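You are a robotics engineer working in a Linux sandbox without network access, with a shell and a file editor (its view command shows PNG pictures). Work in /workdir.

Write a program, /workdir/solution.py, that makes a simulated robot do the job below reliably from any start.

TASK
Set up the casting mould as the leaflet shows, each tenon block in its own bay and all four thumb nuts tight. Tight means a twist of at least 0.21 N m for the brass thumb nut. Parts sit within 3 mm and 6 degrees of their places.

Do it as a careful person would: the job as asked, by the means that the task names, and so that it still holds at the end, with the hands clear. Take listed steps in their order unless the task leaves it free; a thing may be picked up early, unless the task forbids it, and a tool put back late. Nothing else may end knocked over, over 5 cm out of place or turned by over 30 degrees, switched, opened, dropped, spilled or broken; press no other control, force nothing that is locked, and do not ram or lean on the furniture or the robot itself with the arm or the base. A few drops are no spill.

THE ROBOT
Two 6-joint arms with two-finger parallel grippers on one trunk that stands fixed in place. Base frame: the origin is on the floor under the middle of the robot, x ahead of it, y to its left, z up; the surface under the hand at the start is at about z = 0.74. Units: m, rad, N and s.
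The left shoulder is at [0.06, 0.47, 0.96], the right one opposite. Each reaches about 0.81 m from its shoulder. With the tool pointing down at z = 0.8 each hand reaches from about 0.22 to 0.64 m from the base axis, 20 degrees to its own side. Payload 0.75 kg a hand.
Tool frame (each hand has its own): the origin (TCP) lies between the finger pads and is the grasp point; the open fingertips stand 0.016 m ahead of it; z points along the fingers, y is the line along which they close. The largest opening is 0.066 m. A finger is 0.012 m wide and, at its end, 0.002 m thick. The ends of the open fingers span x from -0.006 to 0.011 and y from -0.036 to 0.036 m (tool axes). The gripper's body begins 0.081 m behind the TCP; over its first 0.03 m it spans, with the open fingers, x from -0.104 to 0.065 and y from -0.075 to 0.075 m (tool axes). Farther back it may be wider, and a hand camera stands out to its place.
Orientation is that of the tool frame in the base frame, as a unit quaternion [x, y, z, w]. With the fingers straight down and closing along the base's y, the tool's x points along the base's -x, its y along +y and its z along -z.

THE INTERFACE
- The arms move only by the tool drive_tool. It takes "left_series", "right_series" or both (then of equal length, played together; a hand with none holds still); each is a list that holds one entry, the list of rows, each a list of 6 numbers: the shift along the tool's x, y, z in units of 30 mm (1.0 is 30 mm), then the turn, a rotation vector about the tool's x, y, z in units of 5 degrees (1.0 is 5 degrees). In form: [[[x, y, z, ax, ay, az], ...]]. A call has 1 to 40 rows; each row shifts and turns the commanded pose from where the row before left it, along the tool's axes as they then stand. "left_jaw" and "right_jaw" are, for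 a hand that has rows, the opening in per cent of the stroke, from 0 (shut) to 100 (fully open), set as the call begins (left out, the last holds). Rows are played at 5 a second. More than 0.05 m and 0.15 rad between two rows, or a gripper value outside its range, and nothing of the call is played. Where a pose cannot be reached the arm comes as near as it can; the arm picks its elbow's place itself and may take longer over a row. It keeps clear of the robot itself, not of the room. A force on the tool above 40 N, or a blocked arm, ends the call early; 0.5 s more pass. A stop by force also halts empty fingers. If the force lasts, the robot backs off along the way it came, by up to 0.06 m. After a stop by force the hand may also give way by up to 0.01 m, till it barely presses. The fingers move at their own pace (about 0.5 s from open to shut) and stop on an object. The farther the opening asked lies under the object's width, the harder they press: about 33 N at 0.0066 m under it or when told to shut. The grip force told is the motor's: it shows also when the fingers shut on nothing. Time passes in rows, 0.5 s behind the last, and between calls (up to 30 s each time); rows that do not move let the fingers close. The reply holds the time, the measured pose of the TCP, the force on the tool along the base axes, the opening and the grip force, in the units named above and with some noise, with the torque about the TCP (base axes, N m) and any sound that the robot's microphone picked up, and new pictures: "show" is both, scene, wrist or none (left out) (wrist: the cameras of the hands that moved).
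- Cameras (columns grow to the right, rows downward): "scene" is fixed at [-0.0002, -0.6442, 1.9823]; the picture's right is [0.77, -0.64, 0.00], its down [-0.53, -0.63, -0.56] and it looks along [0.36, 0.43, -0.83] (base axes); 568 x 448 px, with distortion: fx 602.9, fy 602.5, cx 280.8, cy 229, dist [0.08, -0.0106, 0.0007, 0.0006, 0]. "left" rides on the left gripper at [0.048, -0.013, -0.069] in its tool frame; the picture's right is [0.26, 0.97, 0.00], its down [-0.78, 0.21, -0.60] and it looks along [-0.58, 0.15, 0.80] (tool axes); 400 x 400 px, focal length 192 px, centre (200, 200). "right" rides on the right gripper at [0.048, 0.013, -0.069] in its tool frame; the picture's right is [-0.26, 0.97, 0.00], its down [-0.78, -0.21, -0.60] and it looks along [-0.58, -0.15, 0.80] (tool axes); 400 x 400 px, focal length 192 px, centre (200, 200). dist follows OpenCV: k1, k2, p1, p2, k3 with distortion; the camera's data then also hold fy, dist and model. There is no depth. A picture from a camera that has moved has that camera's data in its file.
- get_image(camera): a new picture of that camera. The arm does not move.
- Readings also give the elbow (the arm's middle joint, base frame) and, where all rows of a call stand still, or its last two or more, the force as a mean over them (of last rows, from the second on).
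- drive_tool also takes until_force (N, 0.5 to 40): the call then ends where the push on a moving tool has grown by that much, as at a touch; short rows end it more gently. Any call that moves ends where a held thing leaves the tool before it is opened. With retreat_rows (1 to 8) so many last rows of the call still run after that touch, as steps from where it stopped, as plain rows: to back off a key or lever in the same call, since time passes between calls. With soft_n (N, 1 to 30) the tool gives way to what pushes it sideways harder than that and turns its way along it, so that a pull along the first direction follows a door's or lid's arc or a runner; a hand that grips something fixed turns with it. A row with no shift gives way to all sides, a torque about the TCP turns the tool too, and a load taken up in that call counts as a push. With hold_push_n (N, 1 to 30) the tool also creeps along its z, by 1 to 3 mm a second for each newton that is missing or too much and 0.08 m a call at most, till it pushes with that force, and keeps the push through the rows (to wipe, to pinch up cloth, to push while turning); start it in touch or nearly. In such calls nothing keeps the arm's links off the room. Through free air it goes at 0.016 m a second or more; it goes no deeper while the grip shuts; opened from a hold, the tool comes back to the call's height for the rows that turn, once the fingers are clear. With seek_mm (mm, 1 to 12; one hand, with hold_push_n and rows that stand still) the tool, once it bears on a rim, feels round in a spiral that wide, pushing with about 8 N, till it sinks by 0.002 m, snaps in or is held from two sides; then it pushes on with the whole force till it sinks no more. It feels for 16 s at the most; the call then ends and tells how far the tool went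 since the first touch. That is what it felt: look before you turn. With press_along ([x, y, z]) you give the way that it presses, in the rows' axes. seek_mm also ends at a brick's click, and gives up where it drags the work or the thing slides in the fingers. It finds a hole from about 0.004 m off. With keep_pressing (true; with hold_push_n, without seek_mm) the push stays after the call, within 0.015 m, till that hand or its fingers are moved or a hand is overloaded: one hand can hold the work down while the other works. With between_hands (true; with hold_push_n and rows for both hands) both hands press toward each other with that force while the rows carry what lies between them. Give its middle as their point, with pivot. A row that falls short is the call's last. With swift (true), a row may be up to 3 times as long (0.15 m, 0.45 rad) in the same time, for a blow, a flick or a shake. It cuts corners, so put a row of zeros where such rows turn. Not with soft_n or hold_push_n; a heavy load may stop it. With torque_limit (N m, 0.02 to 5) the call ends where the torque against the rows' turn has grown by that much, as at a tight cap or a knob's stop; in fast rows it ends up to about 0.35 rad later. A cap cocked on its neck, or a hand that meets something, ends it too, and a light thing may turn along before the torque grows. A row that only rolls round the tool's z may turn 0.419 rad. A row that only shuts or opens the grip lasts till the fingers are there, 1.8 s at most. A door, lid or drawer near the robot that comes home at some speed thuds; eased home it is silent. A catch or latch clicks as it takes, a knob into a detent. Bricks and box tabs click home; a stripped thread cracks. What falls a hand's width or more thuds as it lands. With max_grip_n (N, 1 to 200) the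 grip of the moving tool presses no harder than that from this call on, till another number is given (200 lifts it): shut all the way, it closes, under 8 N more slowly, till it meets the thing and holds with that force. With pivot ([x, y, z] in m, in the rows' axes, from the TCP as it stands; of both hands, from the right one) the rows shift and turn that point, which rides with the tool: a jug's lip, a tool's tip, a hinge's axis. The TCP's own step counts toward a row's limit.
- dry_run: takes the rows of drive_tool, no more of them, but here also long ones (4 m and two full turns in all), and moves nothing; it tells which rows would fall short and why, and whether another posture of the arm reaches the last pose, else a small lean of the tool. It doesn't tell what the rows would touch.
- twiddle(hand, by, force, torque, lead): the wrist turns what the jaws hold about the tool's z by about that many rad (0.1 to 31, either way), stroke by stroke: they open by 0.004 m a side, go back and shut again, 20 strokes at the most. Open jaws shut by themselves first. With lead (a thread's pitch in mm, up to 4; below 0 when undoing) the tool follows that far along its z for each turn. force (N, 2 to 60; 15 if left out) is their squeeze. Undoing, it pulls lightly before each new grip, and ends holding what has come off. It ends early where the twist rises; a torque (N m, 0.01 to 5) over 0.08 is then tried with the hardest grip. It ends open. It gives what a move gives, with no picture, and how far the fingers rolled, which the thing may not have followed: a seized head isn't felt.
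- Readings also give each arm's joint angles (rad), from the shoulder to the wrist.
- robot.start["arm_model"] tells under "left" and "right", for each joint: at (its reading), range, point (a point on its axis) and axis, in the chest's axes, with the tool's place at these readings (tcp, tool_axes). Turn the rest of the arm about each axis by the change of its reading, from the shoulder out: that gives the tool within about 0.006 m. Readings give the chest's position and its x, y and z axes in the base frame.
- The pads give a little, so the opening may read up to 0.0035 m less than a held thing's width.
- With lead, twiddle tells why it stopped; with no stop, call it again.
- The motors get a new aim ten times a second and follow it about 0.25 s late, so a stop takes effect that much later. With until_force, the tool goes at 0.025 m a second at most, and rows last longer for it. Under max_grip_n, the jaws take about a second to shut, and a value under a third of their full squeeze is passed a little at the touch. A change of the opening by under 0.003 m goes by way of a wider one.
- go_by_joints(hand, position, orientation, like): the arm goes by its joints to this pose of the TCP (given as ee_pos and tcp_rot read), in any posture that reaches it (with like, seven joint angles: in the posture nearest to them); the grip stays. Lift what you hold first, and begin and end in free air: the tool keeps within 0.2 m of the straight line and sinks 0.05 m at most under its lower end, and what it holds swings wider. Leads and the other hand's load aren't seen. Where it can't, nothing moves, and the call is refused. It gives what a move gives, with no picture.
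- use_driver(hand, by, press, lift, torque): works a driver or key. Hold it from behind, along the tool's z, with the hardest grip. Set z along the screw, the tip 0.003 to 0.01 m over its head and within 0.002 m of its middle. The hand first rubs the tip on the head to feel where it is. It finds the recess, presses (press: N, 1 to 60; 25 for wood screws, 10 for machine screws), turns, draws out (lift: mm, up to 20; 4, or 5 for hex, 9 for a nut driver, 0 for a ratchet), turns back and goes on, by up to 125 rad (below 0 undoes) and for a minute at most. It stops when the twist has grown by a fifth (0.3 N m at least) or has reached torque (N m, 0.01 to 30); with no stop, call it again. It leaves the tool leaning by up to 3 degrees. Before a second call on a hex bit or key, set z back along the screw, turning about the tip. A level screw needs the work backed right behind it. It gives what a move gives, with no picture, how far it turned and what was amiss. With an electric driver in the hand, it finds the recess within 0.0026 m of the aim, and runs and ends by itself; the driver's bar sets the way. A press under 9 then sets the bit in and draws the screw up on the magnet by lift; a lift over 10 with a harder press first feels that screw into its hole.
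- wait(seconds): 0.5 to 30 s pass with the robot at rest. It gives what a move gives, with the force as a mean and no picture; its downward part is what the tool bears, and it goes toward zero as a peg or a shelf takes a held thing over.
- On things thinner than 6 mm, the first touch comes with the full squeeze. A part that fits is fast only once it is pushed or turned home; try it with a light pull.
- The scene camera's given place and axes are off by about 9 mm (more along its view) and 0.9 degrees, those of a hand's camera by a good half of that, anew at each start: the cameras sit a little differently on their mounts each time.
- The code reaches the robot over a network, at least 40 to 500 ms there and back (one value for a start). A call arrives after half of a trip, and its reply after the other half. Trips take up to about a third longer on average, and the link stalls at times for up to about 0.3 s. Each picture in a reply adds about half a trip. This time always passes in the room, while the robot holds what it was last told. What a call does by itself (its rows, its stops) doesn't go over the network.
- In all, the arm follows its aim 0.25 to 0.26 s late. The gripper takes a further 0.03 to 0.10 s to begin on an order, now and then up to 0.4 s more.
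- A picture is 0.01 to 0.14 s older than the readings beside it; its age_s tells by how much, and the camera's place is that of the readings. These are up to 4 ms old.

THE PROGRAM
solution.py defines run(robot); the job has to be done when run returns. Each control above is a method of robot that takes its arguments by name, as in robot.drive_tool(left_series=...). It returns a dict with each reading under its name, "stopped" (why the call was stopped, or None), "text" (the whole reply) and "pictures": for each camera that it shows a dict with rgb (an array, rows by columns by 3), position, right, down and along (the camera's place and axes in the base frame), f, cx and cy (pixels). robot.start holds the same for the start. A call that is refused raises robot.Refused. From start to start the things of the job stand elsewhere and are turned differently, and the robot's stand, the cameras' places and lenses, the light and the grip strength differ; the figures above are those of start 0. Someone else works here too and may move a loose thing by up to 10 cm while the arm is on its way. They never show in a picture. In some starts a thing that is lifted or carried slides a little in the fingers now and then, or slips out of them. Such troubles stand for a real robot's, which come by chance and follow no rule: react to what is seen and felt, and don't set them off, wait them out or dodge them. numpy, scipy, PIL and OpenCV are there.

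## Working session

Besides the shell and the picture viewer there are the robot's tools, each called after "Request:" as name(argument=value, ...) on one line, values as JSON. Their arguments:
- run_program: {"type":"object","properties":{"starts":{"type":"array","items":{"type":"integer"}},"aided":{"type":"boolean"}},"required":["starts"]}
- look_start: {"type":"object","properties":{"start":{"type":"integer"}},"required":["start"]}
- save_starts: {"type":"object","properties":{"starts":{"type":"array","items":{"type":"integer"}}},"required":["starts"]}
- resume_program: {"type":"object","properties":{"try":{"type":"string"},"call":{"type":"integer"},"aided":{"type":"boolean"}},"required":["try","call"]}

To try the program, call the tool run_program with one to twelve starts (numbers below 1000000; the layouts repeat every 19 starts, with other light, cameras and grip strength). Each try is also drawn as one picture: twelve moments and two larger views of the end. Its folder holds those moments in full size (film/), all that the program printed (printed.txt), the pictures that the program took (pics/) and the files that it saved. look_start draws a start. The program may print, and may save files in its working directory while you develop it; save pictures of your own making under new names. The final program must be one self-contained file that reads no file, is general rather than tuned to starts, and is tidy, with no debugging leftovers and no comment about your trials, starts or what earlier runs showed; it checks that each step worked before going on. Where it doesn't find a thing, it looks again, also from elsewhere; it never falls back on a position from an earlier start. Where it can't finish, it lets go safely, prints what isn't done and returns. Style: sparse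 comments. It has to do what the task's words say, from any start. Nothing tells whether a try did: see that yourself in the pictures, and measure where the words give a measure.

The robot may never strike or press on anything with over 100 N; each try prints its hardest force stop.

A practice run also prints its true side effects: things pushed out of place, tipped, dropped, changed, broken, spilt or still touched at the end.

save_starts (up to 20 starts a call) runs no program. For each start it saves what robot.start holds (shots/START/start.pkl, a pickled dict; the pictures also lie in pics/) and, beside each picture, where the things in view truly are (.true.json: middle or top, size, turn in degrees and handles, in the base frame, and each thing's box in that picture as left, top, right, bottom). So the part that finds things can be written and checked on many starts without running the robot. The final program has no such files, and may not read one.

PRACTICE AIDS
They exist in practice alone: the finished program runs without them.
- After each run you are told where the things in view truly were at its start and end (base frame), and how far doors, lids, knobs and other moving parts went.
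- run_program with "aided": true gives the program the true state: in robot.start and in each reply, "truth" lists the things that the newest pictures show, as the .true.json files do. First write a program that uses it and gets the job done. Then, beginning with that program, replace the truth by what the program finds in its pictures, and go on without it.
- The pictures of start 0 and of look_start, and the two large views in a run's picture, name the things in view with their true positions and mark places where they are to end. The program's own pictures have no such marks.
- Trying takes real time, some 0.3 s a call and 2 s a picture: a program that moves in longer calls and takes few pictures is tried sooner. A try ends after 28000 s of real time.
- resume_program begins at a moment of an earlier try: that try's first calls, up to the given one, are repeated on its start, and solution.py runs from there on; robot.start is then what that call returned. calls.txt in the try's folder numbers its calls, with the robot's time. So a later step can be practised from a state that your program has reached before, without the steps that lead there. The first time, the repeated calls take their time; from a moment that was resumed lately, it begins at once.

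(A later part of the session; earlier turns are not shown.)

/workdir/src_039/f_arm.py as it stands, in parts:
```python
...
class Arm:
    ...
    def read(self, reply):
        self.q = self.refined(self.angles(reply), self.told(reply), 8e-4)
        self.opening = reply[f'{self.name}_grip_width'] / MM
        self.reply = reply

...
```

```bash
cd /workdir; cat src/g_plan.py
```

```text
# ---------------------------------------------------------------- planning

# The wall on the left and the plate that carries the arms, in the base frame.
ROOM = Body(Shape().span((0, 1000), (640, 800), (700, 1400), 'none').span((-200, 196), (-700, 700), (700, 846), 'none'))
HANDS = {}
FOREARM_POINTS = np.array(list(itertools.product((-35, 35), (-35, 35), range(0, 301, 50)))) * MM


def hand_at(T, opening):
    key = int(round(opening))
    if key not in HANDS:
        HANDS[key] = hand_points(key)
    return apply(T, HANDS[key])


def leaning(heading, tilt, roll=0.0):
    return rot_z(heading) @ rot_y(-tilt) @ DOWN @ rot_z(roll)


def room_at(arm, q, opening, scene, most=0.03):
    """Clearance of the hand and its load in a posture."""
    T = arm.tool(q)
    points = np.vstack([hand_at(T, opening), apply(arm.links(q)[1], FOREARM_POINTS)])
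    if arm.held:
        points = np.vstack([points, apply(T @ arm.grip, np.vstack([arm.held.kind.rim, arm.held.kind.skin]))])
    return clearance(points, scene + [ROOM], most)


def route(arm, start, end, opening, scene, margin=0.025):
    """Postures that lead from one to another clear of everything, or None."""
    ends = [room_at(arm, q, opening, scene) for q in (start, end)]
    places = [arm.tool(q)[:3, 3] for q in (start, end)]

    def is_clear(a, b):
        for q in ramp(a, b, 0.018):
            away = [norm(arm.tool(q)[:3, 3] - place) for place in places]
            wanted = min(margin, *(room - 3 * MM + 0.15 * d for room, d in zip(ends, away)))
            if room_at(arm, q, opening, scene, wanted + MM) < wanted:
                return False
        return True

    def drawn_in(q, share):
        return np.r_[q[0], q[1:3] + share * (PARKED[1:3] + [0.2, 0.3] - q[1:3]), q[3:]]

    def raised(q, angle):
        return q - [0, angle, 0, 0, 0, 0]

    middle = (start + end) / 2
    ways = [[]] + [[raised(middle, a)] for a in (0.08, 0.2, 0.35)]
    ways += [[raised(start, a), raised(end, a)] for a in (0.1, 0.2, 0.35)]
    for share, a in itertools.product((0.25, 0.5, 1.0), (0.0, 0.15, 0.4)):
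        ways += [[drawn_in(raised(q, a), share) for q in vias] for vias in ([middle], [start, end])]
        ways += [[raised(start, a), drawn_in(start, share), drawn_in(end, share), raised(end, a)]] * (a > 0)
    for vias in ways:
        stations = [start] + vias + [end]
        if all(is_clear(a, b) for a, b in zip(stations, stations[1:])):
            return stations[1:]
    return None


def in_sight(arm, q, sights, scene):
    """The share of some points that the hand's camera would see from a posture."""
    camera = arm.camera(q)[0]
    local = apply(inv(camera), sights)
    framed = (np.abs(local[:, 0]) < 0.8 * local[:, 2]) & (np.abs(local[:, 1] + 0.4 * local[:, 2]) < 0.48 * local[:, 2])
    return np.mean(framed & (cast(scene, camera[:3, 3], sights - camera[:3, 3])[0] > 1 - 0.012 / local[:, 2]))


def viewpoint(arm, sights, distances, scene, swing=0.0, tilt=10 * DEG, rolls=(0.0,), across=np.zeros(3)):
    """A posture from which the hand's camera sees some points, looking across a direction if it can, or None."""
    target, camera = np.mean(sights, 0), nudged(arm.mount, arm.errors[12:])
    toward = target - arm.base[:3, 3]
    swings, tilts, rolls, distances = np.array(list(itertools.product(
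        np.arange(-90, 91, 15) * DEG, np.arange(-30, 61, 10) * DEG, rolls, distances))).T
    R = np.array([leaning(np.arctan2(toward[1], toward[0]) + a, b, c) for a, b, c in zip(swings, tilts, rolls)])
    spots = apply(camera, distances[:, None] * unit(np.array([0, -0.3, 1])))
    poses = poses_of(target - np.einsum('nij,nj->ni', R, spots), R)
    q = arm.solve(poses)
    cost = strain(q) + 2 * (swings - swing) ** 2 + 2 * (tilts - tilt) ** 2 + 0.3 * rolls ** 2
    cost += 12 * (distances - distances.min()) + 5 * (unit(target - (poses @ camera)[:, :3, 3]) @ across) ** 2
    best = (np.inf, None)
    for k in np.argsort(cost)[:250]:
        if cost[k] >= best[0]:
            break
        if room_at(arm, q[k], 66, scene) > 0.028:
            seen = in_sight(arm, q[k], sights, scene)
            if seen and cost[k] + 5 * (1 - seen) < best[0]:
                best = (cost[k] + 5 * (1 - seen), q[k])
    return best[1]


BULK = hand_points(10)[ConvexHull(hand_points(10)).vertices]
SKEWS = list(itertools.product((0, -7, 7), repeat=2))
STUD_TOPS = np.array([(x, y, STUD_TOP - down) for x, y in STUDS for down in (2, 12, 22)]) * MM
HOVER = 0.045


class Grasps:
    """The ways to hold a kind of part: the tool's poses in the part's frame, the widths in mm, and costs."""

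    def __init__(self, kind):
        rows = []
        for axis, along, across in self.pinches(kind):
            long, short = (k for k in range(3) if k != axis)
            closing, step = np.eye(3)[axis], 5 if kind.is_round else 10
            for sign, angle in itertools.product((1,) if kind.is_round else (1, -1), np.arange(0, 360, step) * DEG):
                ahead = rot(closing * angle) @ np.eye(3)[short]
                R = np.column_stack([np.cross(sign * closing, ahead), sign * closing, ahead])
                for u, w in itertools.product(along, across):
                    point = (u * np.eye(3)[long] + w * np.eye(3)[short]) * MM
                    if kind is NUT or w * ahead[short] <= 0 and (kind not in BLOCKS or u * ahead[long] <= 0):
                        shallow = (w - 2.8) / 2.5 if kind is NUT else w * MM / kind.half[short]
                        cost = 0.35 * (u / (12 if kind in BLOCKS else 30)) ** 2 + 0.5 * shallow ** 2
                        rows.append((pose(point - R @ PINCH, R), 2 * kind.half[axis] / MM, cost))
        self.tools, self.widths, self.costs = (np.array(column) for column in zip(*rows))

    @staticmethod
    def pinches(kind):
        """For each axis that the fingers may close along: where they may pinch, along and across the part (mm)."""
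        def both(*values):
            return sorted({sign * value for value in values for sign in (1, -1)})

        if kind in BLOCKS:
            return [(0, both(0, 7), both(0, 7)), (1, both(0, 10), both(0, 7)), (2, both(0, 10), both(0, 7))]
        return {END_WALL: [(1, both(0, 8, 39, 47, 54), both(8, 15))],
                BAY_WALL: [(1, both(0, 12, 24, 36, 46, 55, 63), both(7, 14))],
                BAR: [(1, both(0, 15, 30, 45), both(0, 1.5, 3))],
                WASHER: [(1, [0], both(0, 1.5, 3))],
                NUT: [(1, [0], [0, 2, 4])]}[kind]


GRASPS = {kind: Grasps(kind) for kind in KINDS}


def spun(kind, T):
    return [T @ pose(R=rot_z(a * DEG)) for a in range(0, 360, 10 if kind.is_round else 360)]


def hand_room(T, opening, scene, most):
    """Clearance of the hand, where the bulk behind the fingers needs four times as much as they do."""
    points = hand_at(np.eye(4), opening)
    near = points[:, 2] > -0.035
    points = apply(T, points)
    room = clearance(points[near], scene, most)
    if room > -3 * MM:
        stud_tops = clearance(apply(PLATE.T, STUD_TOPS), [Body(HAND_BULK, T)], 4 * abs(most) + 4 * MM) - 3 * MM
        bulk = clearance(points[~near], scene, min(stud_tops, 4 * abs(most)))
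        room = min(room, bulk, bulk / 4)
    return room


class Site:
    """Poses that a part may have, and what it costs each arm to be there with each grasp."""

    def __init__(self, arms, kind, poses, surcharges, scene, gaps, rise, margin, tools=None, skews=SKEWS[:1], sag=0.0):
        self.kind, self.scene, self.gaps, self.margin, self.sag = kind, scene + [ROOM], gaps, margin, sag
        self.widths, self.known = GRASPS[kind].widths, {}
        self.tools = GRASPS[kind].tools if tools is None else tools
        twists = np.array([pose(PINCH) @ pose(R=rot(np.array([a, 0, b]) * DEG)) @ pose(-PINCH) for a, b in skews])
        self.poses, self.twists = np.repeat(poses, len(skews), 0), np.tile(twists, (len(poses), 1, 1))
        surcharges = np.add.outer(surcharges * np.ones(len(poses)), 0.15 * norm(skews, axis=1)).ravel()
        self.cost = np.full((len(arms), len(self.poses), len(self.tools)), np.inf, np.float32)
        for k, (where, twist) in enumerate(zip(self.poses, self.twists)):
            T = where @ self.tools @ twist
            bottom = where[2, 3] - kind.depth(where[:3, :3])
            lean = np.arccos(-T[:, 2, 2].clip(-1, 1))
            fine = (lean < 66 * DEG) & ((T[:, 2, :3] @ TIPS.T).min(1) + T[:, 2, 3] > bottom - (tools is not None))
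            fine &= (T[:, 2, :3] @ BULK.T).min(1) + T[:, 2, 3] > TABLE_Z
            low, high = T[fine], T[fine] + pose(rise * UP) - np.eye(4)
            for a, arm in enumerate(arms):
                self.cost[a, k, fine] = (np.maximum(strain(arm.solve(low)), strain(arm.solve(high)))
                                         + 0.6 * lean[fine] ** 2 + surcharges[k])

    def tool(self, k, n):
        return self.poses[k] @ self.tools[n] @ self.twists[k]

    def allows(self, k, n, width=None):
        """The widest opening that leaves the hand room, or 0; then that grasp is struck off."""
        if (k, n) not in self.known:
            T, width, margin = shifted(self.tool(k, n), -self.sag * UP), width or self.widths[n], self.margin
            scene = self.scene + [Body(self.kind.shape, self.poses[k])]
            fits = hand_room(T, width, self.scene, margin) >= margin
            openings = [min(width + 2 * side, 66) for side in self.gaps if fits]
            self.known[k, n] = next((o for o in openings if hand_room(T, o, scene, margin) >= margin), 0)
            if not self.known[k, n]:
                self.cost[:, k, n] = np.inf
        return self.known[k, n]

    def best(self, a, n, width=None):
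        """The cheapest pose that an arm can serve with a grasp, or None."""
        while np.isfinite(self.cost[a, :, n].min()):
            k = self.cost[a, :, n].argmin()
            if self.allows(k, n, width):
                return k
        return None


def seat_site(arms, seat, scene, margin, tools=None):
    """The poses in which a part may be let go: in its seat, or far enough in to slide the rest of the way."""
    kind, poses, surcharges = seat.kind, [], []
    ways = {BAY_WALL: [(29, 0), (31, 4), (31, -4), (34, 6), (34, -6), (36, 8), (36, -8)],
            BAR: [(0, 0), (3, 0), (8, 0)], WASHER: [(0, 0), (2, 0), (6, 0)]}
    for drop, tilt in ways.get(kind, [(0, 0), (1.5, 0)]):
        middle = pose(((seat.entry + drop * MM) / 2 - kind.half[2]) * UP)
        T = seat.T @ middle @ pose(R=rot_x(tilt * DEG)) @ inv(middle) @ pose(drop * MM * UP)
        alike = [same for turn in kind.turns for same in spun(kind, T @ turn)]
        poses += alike
        surcharges += [abs(drop - 29 * (kind is BAY_WALL)) / 12 + abs(tilt) / 8] * len(alike)
    sag = 2.5 * MM * (margin > MM and not kind.is_round)
    return Site(arms, kind, poses, np.array(surcharges), scene, (6, 4, 2.5), 0.03, margin, tools, sag=sag)


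def staging_site(arms, kind, scene, margin, tools=None):
    """Free, level places where a part can be put down to be taken anew."""
    rests = [turn[:3, :3] for turn in kind.turns]
    if kind in BLOCKS:
        rests = [rot_x(a * DEG) for a in range(0, 360, 90)]
    elif kind is NUT:
        rests += [rot_y(np.pi / 2), rot_y(-np.pi / 2)]
    options = [(R, 2.0 * (kind.is_round and abs(R[2, 2]) < 0.5), kind.depth(R)) for R in rests]
    if tools is not None:
        as_held = [leaning(0, tilt * DEG) @ tools[0, :3, :3].T for tilt in (0, 25, 50)]
        options += [(R, 4 + 150 * kind.depth(R), kind.depth(R)) for R in as_held]
        tips = apply(tools[0], TIPS)
        options = [(R, cost, max(depth, margin + MM - (tips @ R[2]).min())) for R, cost, depth in options]
    spots = [(x, y) for y in (-40, 40, -120, 120, -200, 200, -290, 290) for x in (-185, -225)]
    spots += [(x, y) for y in (-290, 250) for x in (-50, 40)]
    things, parts = [body for body in scene if body is not TABLE], [body for body in scene if isinstance(body, Part)]
    poses, surcharges, used = [], [], []
    for spot in np.array(spots) * MM:
        level = level_under(np.r_[spot, 0.2], FURNITURE)
        if len(used) > 6 or any(norm(spot - other) < 0.06 for other in used):
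            continue
        for yaw, (R, cost, depth) in itertools.product(range(0, 360, 30), options):
            T = pose((*spot, level + depth), rot_z(yaw * DEG) @ R)
            outline = apply(T, kind.rim)
            outline[:, 2] = level + 0.008
            if (outline[:, 0].min() > -0.29 and clearance(outline, things, 0.02) > (0.018 if level < -MM else 0.007)
                    and clearance(outline, parts) > 0.02):
                poses, surcharges = poses + [T], surcharges + [cost]
        used += [spot] * any(np.allclose(T[:2, 3], spot) for T in poses)
    return Site(arms, kind, np.reshape(poses, (-1, 4, 4)), np.array(surcharges), scene, (8, 5), HOVER, margin, tools)


class Plan:
    """The first leg of a part's way: who takes it how, and whether to its seat or a stop. Or it is only shoved."""

    def __init__(self, cost, arm, tool, width, opening, direct=False, stop=None, shove=None):
        self.cost, self.arm, self.tool, self.width, self.opening = cost, arm, tool, width, opening
        self.direct, self.stop, self.shove, self.is_awkward = direct, stop, shove, cost > 10


def direct_plan(arms, source, target, costs):
    total = source.cost.min(1) + 1.5 * target.cost.min(1) + costs
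    while np.isfinite(total.min()):
        a, n = np.unravel_index(total.argmin(), total.shape)
        k = source.best(a, n) if target.best(a, n) is not None else None
        cost = source.cost[a, :, n].min() + 1.5 * target.cost[a, :, n].min() + costs[n]
        if k is not None and cost <= total[a, n]:
            return Plan(cost, arms[a], source.tool(k, n), source.widths[n], source.allows(k, n), True)
        total[a, n] = cost if k is not None else np.inf
    return None


def staged_plan(arms, source, staging, target, costs, stops):
    """The cheapest way to the seat with so many stops on the table."""
    for site in (source, target):
        if all([site.best(a, n) is None for a, n in np.argwhere(np.isfinite(site.cost.min(1)))]):
            return None
    while len(staging.poses):
        holding, resting = [1.5 * target.cost.min(1) + costs], []
        for _ in range(stops):
            resting.append((staging.cost + holding[-1][:, None]).min((0, 2)) + 2.0)
            holding.append((staging.cost + resting[-1][:, None]).min(1) + 0.5 * costs)
        total = source.cost.min(1) + holding.pop()
        if not np.isfinite(total.min()):
            break
        first = a, n = np.unravel_index(total.argmin(), total.shape)
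        visits = []
        while resting:
            k = (staging.cost[a, :, n] + resting.pop()).argmin()
            visits.append((k, n))
            a, n = np.unravel_index((staging.cost[:, k] + holding.pop()).argmin(), total.shape)
            visits.append((k, n))
        if all([staging.allows(*visit) for visit in visits]):
            (a, n), k = first, source.best(*first)
            return Plan(total.min(), arms[a], source.tool(k, n), source.widths[n], source.allows(k, n),
                        stop=staging.poses[visits[0][0]])
    return None


def awkward_plan(arms, part, scene):
    """A shallow or askew hold on a part that no regular grasp reaches, to carry it to a better place."""
    kind, plans = part.kind, []
    arm = min(arms, key=lambda arm: norm(arm.base[:3, 3] - part.T[:3, 3]))
    outward = part.T[:3, 3] - arm.base[:3, 3]
    pad = np.array([(x, 0, z) for x in np.linspace(-2, 7, 5) for z in (15.5, 13, 10, 7)]) * MM

    def hold(x, axis):
        R = rot_z(x[0]) @ rot_x(x[1]) @ leaning(0, x[2], np.pi * (x[6] > 0))
        closing = R[:, 1] @ part.T[:3, :3]
        normal = unit(closing * [1, 1, 0]) if kind.is_round else np.eye(3)[axis]
        T = pose(apply(part.T, x[3:6] - normal * (x[3:6] @ normal)) - R @ PINCH, R)
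        skew, width = np.arccos(min(abs(closing @ normal), 1)), 2 * kind.half[axis] / MM
        return T, normal, skew, width, min(width + 9 + 40 * skew, 66)

    def bite(T, normal, side):
        """How far the pad on one side reaches over the face that it is to press on (mm)."""
        points = apply(inv(part.T) @ T, pad + [0, side, 0])
        inside = kind.half - np.abs(points)
        if kind.is_round:
            return np.minimum(inside[:, 2], 0.6 * kind.half[0] - np.abs(points @ np.cross(UP, normal))).max() / MM
        return inside[:, normal == 0].min(1).max() / MM

    def merit(x, axis):
        T, normal, skew, _, opening = hold(x, axis)
        q, depth = arm.solve(T), min(bite(T, normal, side * kind.half[axis]) for side in (-0.7, 0.7))
        beyond = np.maximum(q - UPPER, LOWER - q) + 0.015
        flaws = 200 * beyond.clip(0).sum() + 2 * max(3.5 - depth, 0) + 30 * max(skew - 0.45, 0)
        value = 0.3 * min(depth, 6) - 3 * skew - 20 * norm(x[3:6]) - 0.5 * x[2] ** 2 - flaws
        if flaws > 8:
            return value - 8
        room = min(hand_room(T, opening, scene + [ROOM, part], 2 * MM), hand_room(T, opening - 8, scene, 2 * MM)) / MM
        return value + min(room, 4 * room)

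    for axis in [1] if kind.is_round else [k for k in range(3) if kind.half[k] < 0.025 and abs(part.T[2, k]) < 0.7]:
        for _ in range(3):
            x, value = climb(lambda swarm: np.array([merit(x, axis) for x in swarm]),
                             (np.arctan2(outward[1], outward[0]), 0, 0.55, *(0.6 * kind.half * part.T[2, :3]), -0.7),
                             np.array([0.7, 0.2, 0.25, *(0.45 * kind.half), 1]), 600, 9)
            T, _, _, width, opening = hold(x, axis)
            if value > -2 and np.isfinite(strain(arm.solve(T))):
                plans.append(Plan(20 - value, arm, T, width, opening))
    return min(plans, key=lambda plan: plan.cost, default=None)


def shove_goal(arms, part, way, scene):
    """The shortest slide in one direction that leaves a part easy to grasp, and its cost; or None."""
    kind, level, outline = part.kind, level_under(part.T[:3, 3], scene), apply(part.T, part.kind.rim)
    outline[:, 2] = outline[:, 2].clip(level + 5 * MM)
    room = clearance(outline, scene + [ROOM], 2 * MM) - MM
    for length in np.arange(1, 16) * 0.01:
        T = shifted(part.T, length * way)
        blocked = clearance(outline + length * way, scene + [ROOM], 2 * MM) < room
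        if blocked or abs(level_under(T[:3, 3], scene) - level) > 2 * MM:
            break
        if round(length * 100) % 3 == 0:
            site = Site(arms, kind, spun(kind, shifted(T, -0.012 * way))[::2], 0, scene, (9, 6), HOVER, 1.4 * MM)
            costs = site.cost + GRASPS[kind].costs
            for _, k, n in np.argwhere(costs < 2.4)[np.argsort(costs[costs < 2.4])[:150]]:
                if site.allows(k, n):
                    return length * way, costs[:, k, n].min() + 20 * length
    return None


def rakes(part, way):
    """Tool poses that set a fingertip behind a part, each after its cost and with the jaw's opening."""
    across, heading, rim = np.cross(UP, way), np.arctan2(way[1], way[0]), apply(part.T, part.kind.rim)
    for share in (0, -0.25, 0.25, -0.5, 0.5):
        eye = part.T[:3, 3] + share * np.ptp(rim @ across) / 2 * across - 0.2 * way
        (distance,), _, (normal,), _ = cast([part], eye, way[None])
        if normal @ way > -0.75:
            continue
        edge = eye + distance * way
        edge[2] = rim[norm((rim - edge)[:, :2], axis=1) < 0.025, 2].max()
        for side, tilt, opening in itertools.product((-1, 1), np.arange(-55, 56, 10) * DEG, (66, 0)):
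            R = leaning(heading + side * np.pi / 2, tilt)
            corner = min(TIPS @ R.T, key=lambda tip: tip[2]) - opening / 2 * MM * way
            cost = 3 * share ** 2 + 4 * (1 + normal @ way) + tilt ** 2 + 0.5 * (not opening)
            for depth, behind in itertools.product((3, 4.5, 7), (1, 2, 4, 7)):
                yield cost + 6 / depth + 1 / behind, pose(edge - (behind * way + depth * UP) * MM - corner, R), opening


def shove_plan(arms, part, scene):
    """A stroke of one fingertip that slides a part out of a tight spot, or None."""
    best = (np.inf, None)
    for heading in np.arange(0, 360, 15) * DEG:
        way = rot_z(heading + yaw_of(part.T) * (not part.kind.is_round))[:, 0]
        options = list(rakes(part, way))
        goal = options and shove_goal(arms, part, way, scene)
        if not goal:
            continue
        (shift, onward), (costs, tools, openings) = goal, map(np.array, zip(*options))
        stations = (0 * way, 0.5 * shift, shift, HOVER * UP)
        for arm in arms:
            total = costs + onward + np.max([strain(arm.solve(tools + pose(step) - np.eye(4))) for step in stations], 0)
            for k in np.argsort(total)[:400]:
                if total[k] >= best[0]:
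                    break
                T, opening = tools[k], openings[k]
                later = (hand_room(shifted(T, step), opening, scene + [ROOM], MM) > 0.5 * MM for step in stations[1:])
                if hand_room(T, opening, scene + [ROOM, part], MM) > 0.5 * MM and all(later):
                    best = (total[k], Plan(22 if part.kind is NUT else 18, arm, T, 0, opening, shove=shift))
    return best[1]


def plan_for(arms, part, seat, scene, quick=False):
    """How to begin bringing a part to its seat, or None. A dear direct way is weighed against ways with stops."""
    kind, costs = part.kind, GRASPS[part.kind].costs
    shove = part.misses > (3 if kind is NUT else 1) and shove_plan(arms, part, scene)
    if shove:
        return shove
    for margin in (1.4 * MM, 0.6 * MM):
        source = Site(arms, kind, spun(kind, part.T), 0, scene, (9, 6, 4), HOVER, margin, skews=SKEWS)
        target = seat_site(arms, seat, scene, margin)
        plans = [direct_plan(arms, source, target, costs)]
        if quick:
            return plans[0]
        if plans[0] is None or plans[0].cost > 4:
            staging = staging_site(arms, kind, scene, margin)
            for stops in (1, 2, 3):
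                if stops == 1 or not any(plans):
                    plans.append(staged_plan(arms, source, staging, target, costs, stops))
        if any(plans):
            return min(filter(None, plans), key=lambda plan: plan.cost)
    plans = filter(None, [awkward_plan(arms, part, scene), shove_plan(arms, part, scene)])
    return min(plans, key=lambda plan: plan.cost, default=None)


def meeting(giver, taker, seat, scene):
    """The pose in which a held part is to pass to the other hand, and that hand's grasp in the part's frame."""
    kind, grasps, middle = seat.kind, GRASPS[seat.kind], (giver.base[:3, 3] + taker.base[:3, 3]) / 2
    poses = np.array([pose(middle + (x, 0, z), rot_z(yaw * DEG) @ rot_y(pitch * DEG) @ rot_x(roll * DEG))
                      for x, z, yaw, pitch, roll in itertools.product(
                          (0.24, 0.29), (-0.12, -0.06), (-30, 0, 30, 150, 180, 210), (0, -25, 25), range(45, 360, 90))])
    q = giver.solve(poses @ inv(giver.grip))
    costs = strain(q) + 10 * poses[:, 2, 3] + 3 * poses[:, 2, 0] ** 2
    roomy = [k for k in np.argsort(costs)[:60] if np.isfinite(costs[k]) and room_at(giver, q[k], 66, scene) > 0.02][:24]
    site = Site([taker], kind, poses[roomy], costs[roomy], scene, (11,), 0, 3 * MM)
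    target, staging = seat_site([taker], seat, scene, 1.4 * MM), staging_site([taker], kind, scene, 1.4 * MM)
    hand = [Body(hand_shape(66), inv(giver.grip))]

    def onward():
        return np.minimum(target.cost[0].min(0), 4 + staging.cost[0].min(0, initial=np.inf))

    while roomy:
        before = onward()
        total = site.cost[0] + 3 * grasps.costs + before
        k, n = np.unravel_index(total.argmin(), total.shape)
        if not np.isfinite(total[k, n]):
            break
        standoff = taker.solve(site.tool(k, n) @ pose(-0.06 * UP))
        if min(clearance(hand_at(grasps.tools[n], grasps.widths[n] + extra), hand) for extra in (0, 22)) < 7 * MM:
            site.cost[0, :, n] = np.inf
        elif strain(standoff) > 1.5 or room_at(taker, standoff, 66, scene + giver.bodies(q[roomy[k]])) < 0.015:
            site.cost[0, k, n] = np.inf
        elif site.allows(k, n):
            if target.best(0, n) is None and len(staging.poses):
                staging.best(0, n)
            if onward()[n] == before[n]:
                return site.poses[k], grasps.tools[n], target.cost[0, :, n].min() < 6
    raise Trouble(f'the {kind.name} cannot be passed to the other hand')


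class Stroke:
    """The longest clockwise sweep that an arm can make round a nut, leaning its hand where the nut is far off."""

    STEP = 7.5 * DEG

    def __init__(self, arms, seat, scene):
        self.seat, self.veer, self.idle = seat, np.zeros(3), 0.0
        options = self.arcs(arms, scene, 1.6, 0.7, 2 * MM) or self.arcs(arms, scene, 2.5, 0.55, 0.5 * MM)
        if not options:
            raise Trouble('no hand has room to turn the nut')
        _, self.arm, self.long, outward = max(options, key=lambda option: option[0])
        last = min(max(outward, 5), len(self.long) - 1)
        self.short = self.long[max(last - 5, 0):last + 1]

    def arcs(self, arms, scene, most_strain, least_bend, margin):
        """The sweeps that are within reach and clear, each with its merit, its arm and where it points outward."""
        options, lower = [], self.seat.place[2, 3] - (NUT_DOWN - 2) * MM
        for arm, lean in itertools.product(arms, np.arange(0, 69, 4) * DEG):
            outward = self.seat.T[:3, 3] - arm.base[:3, 3]
            heading = np.arctan2(outward[1], outward[0])
            attitudes = np.array([leaning(heading - k * self.STEP, lean) for k in range(-12, 13)])
            tools = self.tools(attitudes)
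            q = arm.solve(tools)
            fine = [reached and hand_room(shifted(T, -lower * UP), 44, scene, 3 * MM) > margin
                    for reached, T in zip((strain(q) < most_strain) & (q[:, 2] > least_bend), tools)]
            for arc in (list(steps) for clear, steps in itertools.groupby(range(25), fine.__getitem__) if clear):
                if len(arc) > 4:
                    options.append((len(arc) - 3 * lean - 2 * strain(q[arc]).mean(), arm, attitudes[arc], 12 - arc[0]))
        return options

    def tools(self, attitudes):
        return poses_of(self.seat.T[:3, 3] + 4 * MM * UP - attitudes @ PINCH, attitudes)
```

```bash
cd /workdir; ls runs/039_start83; ls runs/039_start83/pics | sed -n '1,6p'; wc -l runs/039_start83/calls.txt; sed -n 1,5p runs/039_start83/calls.txt; cat mont.py; cat src/d_parts.py | sed -n 60,222p
```

```text
calls.txt
film
film.png
pics
printed.txt
solution.py
000_left.json
000_left.png
000_right.json
000_right.png
000_scene.json
000_scene.png
1561 runs/039_start83/calls.txt
1 2.0 s go_by_joints
2 4.1 s go_by_joints
3 4.7 s get_image
4 7.6 s drive_tool
5 8.2 s get_image
import sys,cv2,numpy as np
def mont(ims,cols,scale=1):
    ims=[cv2.resize(i,None,fx=scale,fy=scale,interpolation=cv2.INTER_CUBIC if scale>1 else cv2.INTER_AREA) for i in ims]
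    h=max(i.shape[0] for i in ims);w=max(i.shape[1] for i in ims)
    rows=(len(ims)+cols-1)//cols
    o=np.zeros((rows*h,cols*w,3),np.uint8)
    for k,i in enumerate(ims):
        o[k//cols*h:k//cols*h+i.shape[0],k%cols*w:k%cols*w+i.shape[1]]=i
    return o
if __name__=='__main__':
    out,cols,scale=sys.argv[1],int(sys.argv[2]),float(sys.argv[3])
    ims=[]
    for f in sys.argv[4:]:
        i=cv2.imread(f); cv2.putText(i,f.split('/')[-1][:-4],(3,12),0,0.4,(0,255,255),1); ims.append(i)
    cv2.imwrite(out,mont(ims,cols,scale))
            self.rim = np.array([(r * np.cos(a), r * np.sin(a), z)
                                 for a in np.arange(0, 360, 15) * DEG for r, z in profile])
        else:
            self.skin, self.normals, self.areas = self.box_skin()
            self.rim = self.half * np.vstack([np.linspace(CORNERS[i], CORNERS[j], 3 + 20 * (i ^ j == 4))
                                              for i, j in BOX_EDGES])

    def box_skin(self):
        counts = np.round(self.half / (3 * MM)).astype(int).clip(3, 14)
        ticks = [(np.arange(n) + 0.5) / n * 2 - 1 for n in counts]
        rows = []
        for axis, side in itertools.product(range(3), (-1, 1)):
            grid = list(itertools.product(*[[side] if k == axis else ticks[k] for k in range(3)]))
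            area = 4 * self.half.prod() / self.half[axis] / len(grid)
            rows += [(self.half * g, side * np.eye(3)[axis], area) for g in grid]
        return [np.array(column) for column in zip(*rows)]

    @staticmethod
    def round_skin(profile):
        line, rows = np.vstack([(0, profile[0, 1]), profile, (0, profile[-1, 1])]), []
        for start, step in zip(line, np.diff(line, axis=0)):
            for share, a in itertools.product((0.3, 0.8) if step[0] > 0 else (0.22, 0.72), np.arange(16) * np.pi / 8):
                (r, z), out, (dr, dz) = start + share * step, np.array([np.cos(a), np.sin(a), 0]), unit(step)
                rows.append((r * out + z * UP, dr * UP - dz * out, np.pi * r * norm(step) / 16))
        return [np.array(column) for column in zip(*rows)]

    def upright(self, T):
        """The equivalent pose whose z points most nearly up."""
        return max((T @ turn for turn in self.turns), key=lambda U: U[2, 2] + 1e-6 * np.trace(U[:3, :3].T @ T[:3, :3]))

    def nearest(self, T, to):
        """The equivalent pose that is turned least from another."""
        axes = slice(2 if self.is_round else 0, 3)
        T = max((T @ turn for turn in self.turns), key=lambda U: (U[:3, axes] * to[:3, axes]).sum())
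        if self.is_round:
            between = T[:3, :3].T @ to[:3, :3]
            T = T @ pose(R=rot_z(np.arctan2(between[1, 0] - between[0, 1], between[0, 0] + between[1, 1])))
        return T

    def depth(self, R):
        """How far the part reaches below its middle."""
        return -(R[..., 2, :] @ self.rim.T).min(-1)


def kinds():
    flips, side = [np.eye(3), rot_x(np.pi), rot_y(np.pi), rot_z(np.pi)], rot_x(np.pi / 2)
    blocks = [Kind(f'{colour} tenon block', 1, colour, (45, 32, 32),
                   Shape(3.4).box((0, 0, 0), (43.8, 30.8, 30.8), colour), flips, [rot_y(np.pi / 2)])
              for colour in ('red', 'green', 'blue')]
    end = Shape().span((-83, 83), (-8, 1.6), (-23, 23), 'yellow')
    cuts = [83] + [x + side * 5.5 for x in SLOTS for side in (1, -1)] + [-83]
    for ends in zip(cuts[::2], cuts[1::2]):
        end.span(ends, (1.6, 8), (-23, 23), 'yellow')
    bar = Shape().box((0, 0, 0), (220, 24, 12), 'alu').hole((96, 0), (-6, 6), 8.8).hole((-96, 0), (-6, 6), 8.8)
    washer = Shape().cylinder((0, 0), (-4.5, 4.5), 22, 'red').hole((0, 0), (-4.5, 4.5), 9)
    nut = Shape().cylinder((0, 0), (-2, 8), 30, 'brass').cylinder((0, 0), (-8, -2), 15, 'brass')
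    nut.hole((0, 0), (-8, 8), 8.5)
    return blocks + [
        Kind('end wall', 2, 'gold', (166, 16, 46), end, flips[::2], [side, side.T]),
        Kind('bay wall', 4, 'pale', (161, 10, 42), Shape().box((0, 0, 0), (161, 10, 42), 'white'), flips, [side]),
        Kind('clamp bar', 2, 'pale', (220, 24, 12), bar, flips, [side]),
        Kind('washer', 4, 'red', (22, 22, 9), washer, flips[:2], [side], [(11, 4.5), (11, -4.5)]),
        Kind('thumb nut', 4, 'gold', (30, 30, 16), nut, flips[:1], [side, flips[1], rot_x(39 * DEG)],
             [(15, 8), (15, -2), (7.5, -8)])]


KINDS = kinds()
*BLOCKS, END_WALL, BAY_WALL, BAR, WASHER, NUT = KINDS


class Part(Body):
    def __init__(self, kind, T):
        super().__init__(kind.shape, T)
        self.kind, self.views, self.fit, self.racked, self.seat, self.misses = kind, [], 0.0, False, None, 0


def placed(x, y, z, yaw=0):
    return pose(np.array([x, y, z]) * MM, rot_z(yaw * DEG))


class Seat:
    """A part's place in the mould. `entry` is how far above it the part first meets its hole, slot or stud."""

    def __init__(self, kind, place, entry):
        self.kind, self.home, self.entry, self.part = kind, place, entry * MM, None
        self.clear()

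    def clear(self):
        """`stage` counts what was done to a nut: run down, and tightened."""
        if self.part:
            self.part.seat = None
        self.place, self.part, self.stage = self.home.copy(), None, 0

    @property
    def T(self):
        return PLATE.T @ self.place

    def __str__(self):
        return '{} at ({:.0f}, {:.0f}) mm on the plate'.format(self.kind.name, *self.home[:2, 3] / MM)


def leaflet_steps():
    sunk = PLATE_TOP - RECESS_FLOOR
    return [
        [Seat(kind, placed(x, 47, RECESS_FLOOR + 16, 90), sunk) for kind, x in zip(BLOCKS[::-1], (46, 0, -46))],
        [Seat(END_WALL, placed(0, y, RECESS_FLOOR + 23, yaw), sunk) for y, yaw in ((-83, 0), (83, 180))],
        [Seat(BAY_WALL, placed(x, 0, PLATE_TOP + 21, 90), RECESS_FLOOR + 46 - PLATE_TOP) for x in SLOTS],
        [Seat(BAR, placed(0, y, WALL_TOP + 6), STUD_TOP - WALL_TOP) for y in (42, -42)],
        [Seat(WASHER, placed(x, y, WALL_TOP + 16.5), STUD_TOP - WALL_TOP - 12) for x, y in STUDS],
        [Seat(NUT, placed(x, y, NUT_START), STUD_TOP + 8 - NUT_START) for x, y in STUDS]]


RACKED = ([(BAY_WALL, placed(x, RACK_Y, 21, 90)) for x in BAY_RACK]
          + [(END_WALL, placed(x, RACK_Y, 23, 90)) for x in END_RACK]
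          + [(BAR, placed(15, y, 16)) for y in BAR_RACK])


# The hand behind its fingers: rail, camera, camera housing and wrist, each with its spans in x, y, z and a pitch (mm).
HAND_BOXES = (((-20, 25), (-76, 76), (-111, -81), 11), ((25, 66), (-24, 24), (-91, -69), 7),
              ((-106, -20), (-30, 30), (-150, -94), 17), ((-55, 36), (-36, 36), (-240, -111), 24))
HAND_BULK = Shape()
for *spans, _ in HAND_BOXES:
    HAND_BULK.span(*spans, 'black', 0)
LINK = Shape().span((-50, 50), (-50, 50), (-40, 340), 'black', 0)


def finger_sections(opening):
    """Cross-sections of the finger on the +y side, from its tip back: z, half width, inner y, outer y (mm)."""
    shut = np.array([(16, 4.8, 0, 2), (-26, 16, 2, 21), (-48, 28, 4, 26), (-81, 22, 6, 26)])
    return shut + [0, 0, opening / 2, opening / 2]


def hand_points(opening):
    """Points all over the hand, in the tool frame, for an opening in mm."""
    sections, points = finger_sections(opening), []
    for z in np.r_[16:-10:-2.5, -10:-82:-6]:
        half, inner, outer = (np.interp(-z, -sections[:, 0], column) for column in sections.T[1:])
        across = np.linspace(-half - np.interp(-z, (-8, 6), (0, 3.5)), half, 5)
        ring = [(x, y) for x in across for y in (inner, outer)] + [(x, (inner + outer) / 2) for x in across[::4]]
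        points += [(2.5 + x, side * y, z) for x, y in ring for side in (-1, 1)]
    for x, y, z, pitch in HAND_BOXES:
        ticks = [np.linspace(*ends, int((ends[1] - ends[0]) / pitch) + 2) for ends in (x, y, z)]
        points += [p for p in itertools.product(*ticks) if p[0] in x or p[1] in y or p[2] in z]
    return np.array(points) * MM


def fingers(opening):
    """The fingers as they hide things from the hand's camera."""
    shape, sections = Shape(), finger_sections(opening)
    for side, k in itertools.product((-1, 1), range(3)):
        shape.hull([(2.5 + x, side * y, z) for z, half, inner, outer in sections[k:k + 2]
                    for x in (-half, half) for y in (inner - 0.3, outer)], 'black')
    return shape


def hand_shape(opening):
    """The whole hand, with some room to spare round its bulk."""
    shape = fingers(opening)
    for *spans, _ in HAND_BOXES:
        shape.span(*(np.array(spans) + [-6, 6]), 'black', 0)
    return shape
```

```bash
cd /workdir; python3 - <<'E'
import json,glob,numpy as np
np.set_printoptions(precision=3,suppress=True)
fs=sorted(glob.glob('runs/039_start83/pics/*.json'),key=lambda f:int(f.split('/')[-1].split('_')[0]))
print(open(fs[40]).read())
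L=[l.split() for l in open('runs/039_start83/calls.txt')]
gi=[l for l in L if l[3]=='get_image']
print(len(fs),len(gi))
E
```

```text
{"position": [0.4913, 0.0658, 0.8259], "right": [-0.1161, 0.9834, -0.1393], "down": [0.0876, 0.1498, 0.9848], "along": [0.9894, 0.1021, -0.1036], "f": 191.6, "cx": 200.0, "cy": 200.0, "age_s": 0.097}
602 599
```

```bash
cd /workdir; cat src/f_arm.py
```

```text
# ---------------------------------------------------------------- the arms

UPPER_ARM, FOREARM, TOOL_LENGTH = np.array([0.06, 0, 0.3]), 0.3, 0.1997
FLANGE = np.array([[0, 0, 1.0], [0, 1, 0], [-1, 0, 0]])
LOWER = np.array([-2.0, -1.6, 0.4, -2.9, 0.22, -2.9])
UPPER = np.array([2.0, 1.21, 2.73, 2.9, 2.1, 2.9])
DOWN = np.diag([-1.0, 1, -1])
PARKED = np.array([0, -0.5, 2.0, 0, 1.55, 0])
PINCH = np.array([2.5, 0, 12]) * MM
TIPS = np.array([(x, 0, 16) for x in (-2.3, 7.3)]) * MM
SOFTNESS = np.array([0, 1.0, 1.1, 0, 6.0, 0])


class Trouble(Exception):
    """A step went wrong in a way that another attempt may put right."""


class Halted(Trouble):
    """The arm stopped on force."""


class Resisted(Trouble):
    """The twist reached the limit that was set."""


def chain(q):
    """Points on the joint axes, the axes and the tool's pose, all in the shoulder's frame."""
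    waist = rot_z(q[0])
    elbow = waist @ rot_y(q[1]) @ UPPER_ARM
    forearm = waist @ rot_y(q[1] + q[2] - np.pi / 2)
    wrist = elbow + FOREARM * forearm[:, 0]
    hand = forearm @ rot_x(q[3]) @ rot_y(q[4])
    R = hand @ rot_x(q[5]) @ FLANGE
    points = np.array([0 * elbow, 0 * elbow, elbow, wrist, wrist, wrist])
    axes = np.array([UP, waist[:, 1], waist[:, 1], forearm[:, 0], hand[:, 1], hand[:, 0]])
    return points, axes, pose(wrist + TOOL_LENGTH * R[:, 2], R)


def forward(q):
    return chain(q)[2]


def joints_for(T):
    """Joint angles for tool poses in the shoulder's frame. Beyond reach the elbow is straight."""
    wrist = T[..., :3, 3] - TOOL_LENGTH * T[..., :3, 2]
    x, y, z = np.moveaxis(wrist, -1, 0)
    a, b, d, bend = norm(UPPER_ARM), FOREARM, norm(wrist, axis=-1), np.arctan2(UPPER_ARM[0], UPPER_ARM[2])
    waist = np.arctan2(y, x)
    shoulder = np.arctan2(np.hypot(x, y), z) - np.arccos(np.clip((a * a + d * d - b * b) / (2 * a * d), -1, 1)) - bend
    elbow = np.pi - np.arccos(np.clip((a * a + b * b - d * d) / (2 * a * b), -1, 1)) + bend
    c, s, cp, sp = np.cos(waist), np.sin(waist), np.sin(shoulder + elbow), -np.cos(shoulder + elbow)
    forearm = np.stack([np.stack(row, -1) for row in ((c * cp, s * cp, -sp), (-s, c, 0 * c), (c * sp, s * sp, cp))], -2)
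    W = forearm @ T[..., :3, :3] @ FLANGE.T
    return np.stack([waist, shoulder, elbow, np.arctan2(W[..., 1, 0], -W[..., 2, 0]),
                     np.arccos(W[..., 0, 0].clip(-1, 1)), np.arctan2(W[..., 0, 1], W[..., 0, 2])], -1)


def strain(q):
    """A cost that grows as joints near their limits, and is infinite beyond them."""
    room = np.minimum(q - LOWER, UPPER - q)
    cost = ((1 - room / [0.3, 0.12, 0.6, 0.8, 0.5, 0.8]).clip(0) ** 2 * [1, 1, 2.4, 1, 1, 1]).sum(-1)
    return np.where(room.min(-1) > 0, cost + 0.03 * (q[..., 3] ** 2 + q[..., 5] ** 2), np.inf)


def lag(q, way):
    """How far the soft joints come to rest from their aim, given the way each last moved."""
    reach = np.hypot(*chain(q)[0][3, :2])
    sag = np.array([0, 0.036 * reach, 0.009, 0, 0, 0])
    return sag - way * np.array([0.004, 0.027 * reach, 0.008, 0.004, 0.004, 0.004])


def ramp(start, end, step=0.045):
    """Joint angles, row by row, that ease from one posture to another."""
    samples = [forward(start + share * (end - start)) for share in np.linspace(0, 1, 7)]
    steps = np.array([gap(a, b) for a, b in zip(samples, samples[1:])])
    count = 6 * max(norm(steps[:, :3], axis=1).max() / step, norm(steps[:, 3:], axis=1).max() / (3 * step))
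    count = int(np.ceil(count))
    shares = np.cumsum(np.r_[0.5, np.ones(count - 1), 0.5]) / count if count > 1 else [1.0]
    return [start + share * (end - start) for share in shares]


class Arm:
    """One arm. It learns from its camera how far its true pose lies from its readings."""

    PRIOR = np.r_[[1.7 * DEG] * 6, 20 * MM, 20 * MM, 5 * MM, [0.7 * DEG] * 3, [4 * MM] * 3, [0.4 * DEG] * 3]

    def __init__(self, robot, name):
        self.robot, self.name = robot, name
        self.signs = np.array([-1, 1, 1, -1, 1, -1]) if name == 'left' else np.ones(6)
        start = robot.start
        self.shoulder = pose(self.told(start)[:3, 3] - forward(self.angles(start))[:3, 3])
        # The camera's place is told with a small, fixed offset from that of the tool.
        tool, camera = self.told(start), View(start['pictures'][name]).T
        self.mount = pose(np.array([47.8, 12.7 * self.signs[0], -69.3]) * MM, (inv(tool) @ camera)[:3, :3])
        self.offset = gap(camera, tool @ self.mount)[:3]
        self.origin, self.drift = self.shoulder, np.eye(4)
        self.errors, self.cov, self.fixes = np.zeros(18), np.diag(self.PRIOR ** 2), []
        self.held = self.hold = self.grip = self.width = None
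        self.read(start)
        self.lose_aim()

    def lose_aim(self):
        self.aim, self.wanted, self.way, self.unanchored = self.q, self.q, np.zeros(6), np.inf
        self.trim, self.landings = np.zeros(6), 0

    def told(self, reply):
        return pose(reply[f'{self.name}_ee_pos'], Rotation.from_quat(reply[f'{self.name}_tcp_rot']).as_matrix())

    def angles(self, reply):
        return np.array(reply[f'{self.name}_joint angles'])[[0, 1, 3, 4, 5, 6]] * self.signs

    def read(self, reply):
        self.q = self.refined(self.angles(reply), self.told(reply), 8e-4)
        self.opening = reply[f'{self.name}_grip_width'] / MM
        self.reply = reply

    def refined(self, q, told, doubt):
        """Joint angles that agree better with the told pose of the tool, which is read more finely."""
        points, axes, T = chain(q)
        weight = 1 / np.repeat([1e-4, 7e-4], 3)
        J = np.hstack([np.cross(axes, T[:3, 3] - points), axes]).T * weight[:, None]
        return q + np.linalg.solve(J.T @ J + np.eye(6) / doubt ** 2, J.T @ (gap(self.shoulder @ T, told) * weight))

    @property
    def base(self):
        return nudged(self.origin, self.errors[6:12])

    def tool(self, q=None):
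        return self.drift @ self.base @ forward((self.q if q is None else q) + self.errors[:6])

    def solve(self, T):
        return joints_for(inv(self.drift @ self.base) @ T) - self.errors[:6]

    def links(self, q):
        """Poses of the upper arm and the forearm, each with its z along it."""
        points, axes, _ = chain(q + self.errors[:6])
        ways = unit(points[2:4] - points[1:3])
        return [self.base @ pose(start, np.column_stack([np.cross(axes[1], way), axes[1], way]))
                for start, way in zip(points[1:3], ways)]

    def bodies(self, q=None):
        """The arm as it stands in the other arm's way and sight."""
        q = self.q if q is None else q
        return [Body(hand_shape(self.opening), self.tool(q))] + [Body(LINK, T) for T in self.links(q)]

    def camera(self, q):
        """The camera's expected pose and how it depends on the errors."""
        base = self.base
        points, axes, T = chain(q + self.errors[:6])
        tool = base @ T
        camera = tool @ nudged(self.mount, self.errors[12:])
        axes, eye = axes @ base[:3, :3].T, camera[:3, 3]
        J = np.zeros((6, 18))
        J[:, :6] = np.hstack([np.cross(axes, eye - apply(base, points)), axes]).T
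        J[:, 6:12] = np.eye(6)
        J[:3, 9:12] = np.cross(np.eye(3), eye - base[:3, 3]).T
        J[:3, 12:15] = J[3:, 15:] = tool[:3, :3]
        return camera, J

    def learn(self):
        for _ in range(3):
            info, pull = np.diag(self.PRIOR ** -2), -self.errors / self.PRIOR ** 2
            for q, seen, weight in self.fixes:
                camera, J = self.camera(q)
                miss = gap(camera, seen)
                doubt = np.linalg.inv(np.eye(6) + weight @ J @ self.cov @ J.T) @ weight
                weight = weight / (1 + (miss @ doubt @ miss / 25) ** 2)
                info, pull = info + J.T @ weight @ J, pull + J.T @ weight @ miss
            self.errors = self.errors + np.linalg.solve(info, pull)
            self.cov = np.linalg.inv(info)

    def place_view(self, view, scene, play=1e-3, fitted=()):
        """Put a view of this hand where the readings and the landmarks say. Gives information and support."""
        view.T, J = self.camera(view.q)
        tool = self.base @ forward(view.q + self.errors[:6])
        view.hand = [Body(fingers(view.opening), tool)]
        if self.held:
            view.hand.append(Body(self.held.shape, tool @ self.grip))
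        expected, plate = view.T, PLATE.T.copy()
        info, fit = locate_camera(view, scene, 2 * J @ self.cov @ J.T + spread(0.5, 0.1), play, fitted)
        if fit < (0.24 if fitted else 0.3):
            for body in view.hand:
                body.T = expected @ inv(view.T) @ body.T
            view.T, PLATE.T[:], info = expected, plate, 0 * info
        return info, fit

    def add_fix(self, view, info):
        if info.any():
            weight = np.linalg.inv(np.eye(6) + info @ spread(0.3, 0.05)) @ info
            others = [fix for fix in self.fixes[10:] if norm(fix[0] - view.q) > 0.1]
            self.fixes = self.fixes[:10] + others[-40:] + [(view.q, view.T.copy(), weight)]
            self.learn()

    def calibrate(self, views):
        """Find the errors from scratch, beginning with the view that fits best. Gives how many views agree."""
        ranked = sorted(views, key=lambda view: -self.place_view(view, FURNITURE)[1])
        for first in range(3):
            self.errors, self.cov, self.fixes = np.zeros(18), np.diag(self.PRIOR ** 2), []
            for view in ranked[first:] + ranked[:first]:
                self.add_fix(view, self.place_view(view, FURNITURE)[0])
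            if len(self.fixes) > 0.7 * len(views):
                break
        self.fixes = []
        found = [(view, self.place_view(view, FURNITURE)[0]) for view in views]
        self.cov = np.diag(self.PRIOR ** 2)
        for view, info in found:
            self.add_fix(view, info)
        return len(self.fixes)

    def rows(self, path):
        """Rows for drive_tool, each with the posture that it aims at."""
        rows, last = [], self.aim
        for q in path:
            step = gap(forward(last), forward(q))
            parts = int(max(norm(step[:3]) / 0.047, norm(step[3:]) / 0.14)) + 1
            for aim in np.linspace(last, q, parts + 1)[1:]:
                T, last = inv(forward(last)) @ forward(aim), aim
                rows.append((np.r_[T[:3, 3] / 0.03, rotvec(T[:3, :3]) / (5 * DEG)].tolist(), aim))
        return rows

    def drive(self, path, jaw=None, **options):
        """Aim at the postures of a path one after another. `jaw` is the opening in mm."""
        rows = self.rows(path)
        if jaw is not None:
            options[f'{self.name}_jaw'] = float(np.clip(jaw / 0.66, 0, 100))
        for begin in range(0, len(rows), 40):
            series, aims = zip(*rows[begin:begin + 40])
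            self.read(self.robot.drive_tool(**{f'{self.name}_series': [list(series)]}, **options))
            self.aim, self.unanchored = aims[-1], self.unanchored + len(aims)
            if self.reply['stopped']:
                self.lose_aim()
                why = self.reply['stopped']
                trouble = Resisted if 'torque grew' in why else Halted if 'force' in why else Trouble
                raise trouble(f'the {self.name} arm stopped: {why}')

    def follow(self, path, jaw=None, **options):
        """Pass through postures, aiming beyond them by the joints' lag."""
        aims = []
        for q in path:
            self.way, self.wanted = (self.way + (q - self.wanted) / 0.002).clip(-1, 1), q
            aims.append(q - lag(q, self.way) + self.trim)
        self.drive(aims, jaw, **options)

    def glide(self, T, step):
        """Go straight to a pose, in rows of `step` at the most."""
        start = self.tool(self.wanted)
        way = gap(start, T)
        count = int(max(norm(way[:3]), 0.1 * norm(way[3:])) / step) + 1
        self.follow([self.solve(nudged(start, way * (k + 1) / count)) for k in range(count)])

    def rise(self, height, step=7 * MM):
        self.glide(shifted(self.tool(self.wanted), height * UP), step)

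    def set_jaw(self, jaw, rows=2):
        self.drive([self.aim] * rows, jaw)

    def miss(self, T, points):
        """How far points of the tool frame lie from where a pose wants them; height counts for less."""
        return norm((apply(self.tool(), points) - apply(T, points)) * [1, 1, 0.4], axis=1).max()

    def give(self, T, point):
        """The way in which the aim must pass a blocked point for the soft arm to press it straight down."""
        points, axes, _ = chain(self.solve(T))
        levers = np.cross(axes, apply(inv(self.base), point) - points) @ self.base[:3, :3].T
        way = levers.T @ (SOFTNESS * levers[:, 2])
        return -way / way[2]

    def descend(self, T, way=-UP):
        """Come down to a pose from a little above it, every joint always from the same side."""
        target = self.solve(T)
        lead = self.solve(shifted(T, -0.01 * way)) - target
        extra = np.where(np.abs(lead) < 0.007, np.where(lead < -0.002, -0.007, 0.007) - lead, 0)
        path = [target + share * lead + early * extra
                for share, early in ((1, 1), (1, 1), (0.7, 0.3), (0.4, 0), (0.17, 0), (0, 0))]
        self.follow(path)

    def correct(self, T):
        """Trim the aim toward a pose; the landings scatter, so each one counts for less than the last."""
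        self.landings += 1
        self.trim = (self.trim + max(1 / self.landings, 0.35) * (self.solve(T) - self.q)).clip(-0.04, 0.04)

    def land(self, T, points, tolerance, tries=6, way=-UP):
        """Descend to a pose in free air again and again, until it is met."""
        for k in range(tries):
            self.descend(T, way)
            miss = self.miss(T, points)
            if miss < tolerance:
                return
            if miss > max(17 - 5 * k, 7) * MM:
                raise Trouble(f'something is in the way of the {self.name} hand')
            self.correct(T)

    def press(self, depth, step=2.5 * MM):
        """Aim lower by `depth`; where something is in the way, the soft arm bears on it lightly."""
        self.rise(-depth, step)

    def relax(self):
        """Take the aim back to the height that the hand has, so that it stops bearing down."""
        T = self.tool(self.wanted)
        self.wanted = self.solve(shifted(T, max(self.tool()[2, 3] - T[2, 3], 0) * UP))
        self.follow([self.wanted])

    def twist(self):
        """The torque that is read about the vertical through the point between the fingertips."""
        lever = self.told(self.reply)[:3, :3] @ PINCH
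        return self.reply[f'{self.name}_torque'][2] - np.cross(lever, self.reply[f'{self.name}_wrist_force'])[2]

    def anchor(self, q):
        """Go to a posture by an absolute order. After a stop, or many relative rows, the commanded pose is unknown."""
        T, like = self.shoulder @ forward(q), np.insert(q * self.signs, 2, 0)
        self.read(self.robot.go_by_joints(hand=self.name, position=T[:3, 3].tolist(), like=like.tolist(),
                                          orientation=Rotation.from_matrix(T[:3, :3]).as_quat().tolist()))
        self.lose_aim()
        if not self.reply['stopped']:
            self.aim, self.unanchored = q, 0

    def picture(self):
        view = Sight(self.robot.get_image(camera=self.name)['pictures'][self.name])
        view.q = self.q = self.refined(self.q, shifted(view.T, self.offset) @ inv(self.mount), 3e-3)
        view.opening = self.opening
        return view
```

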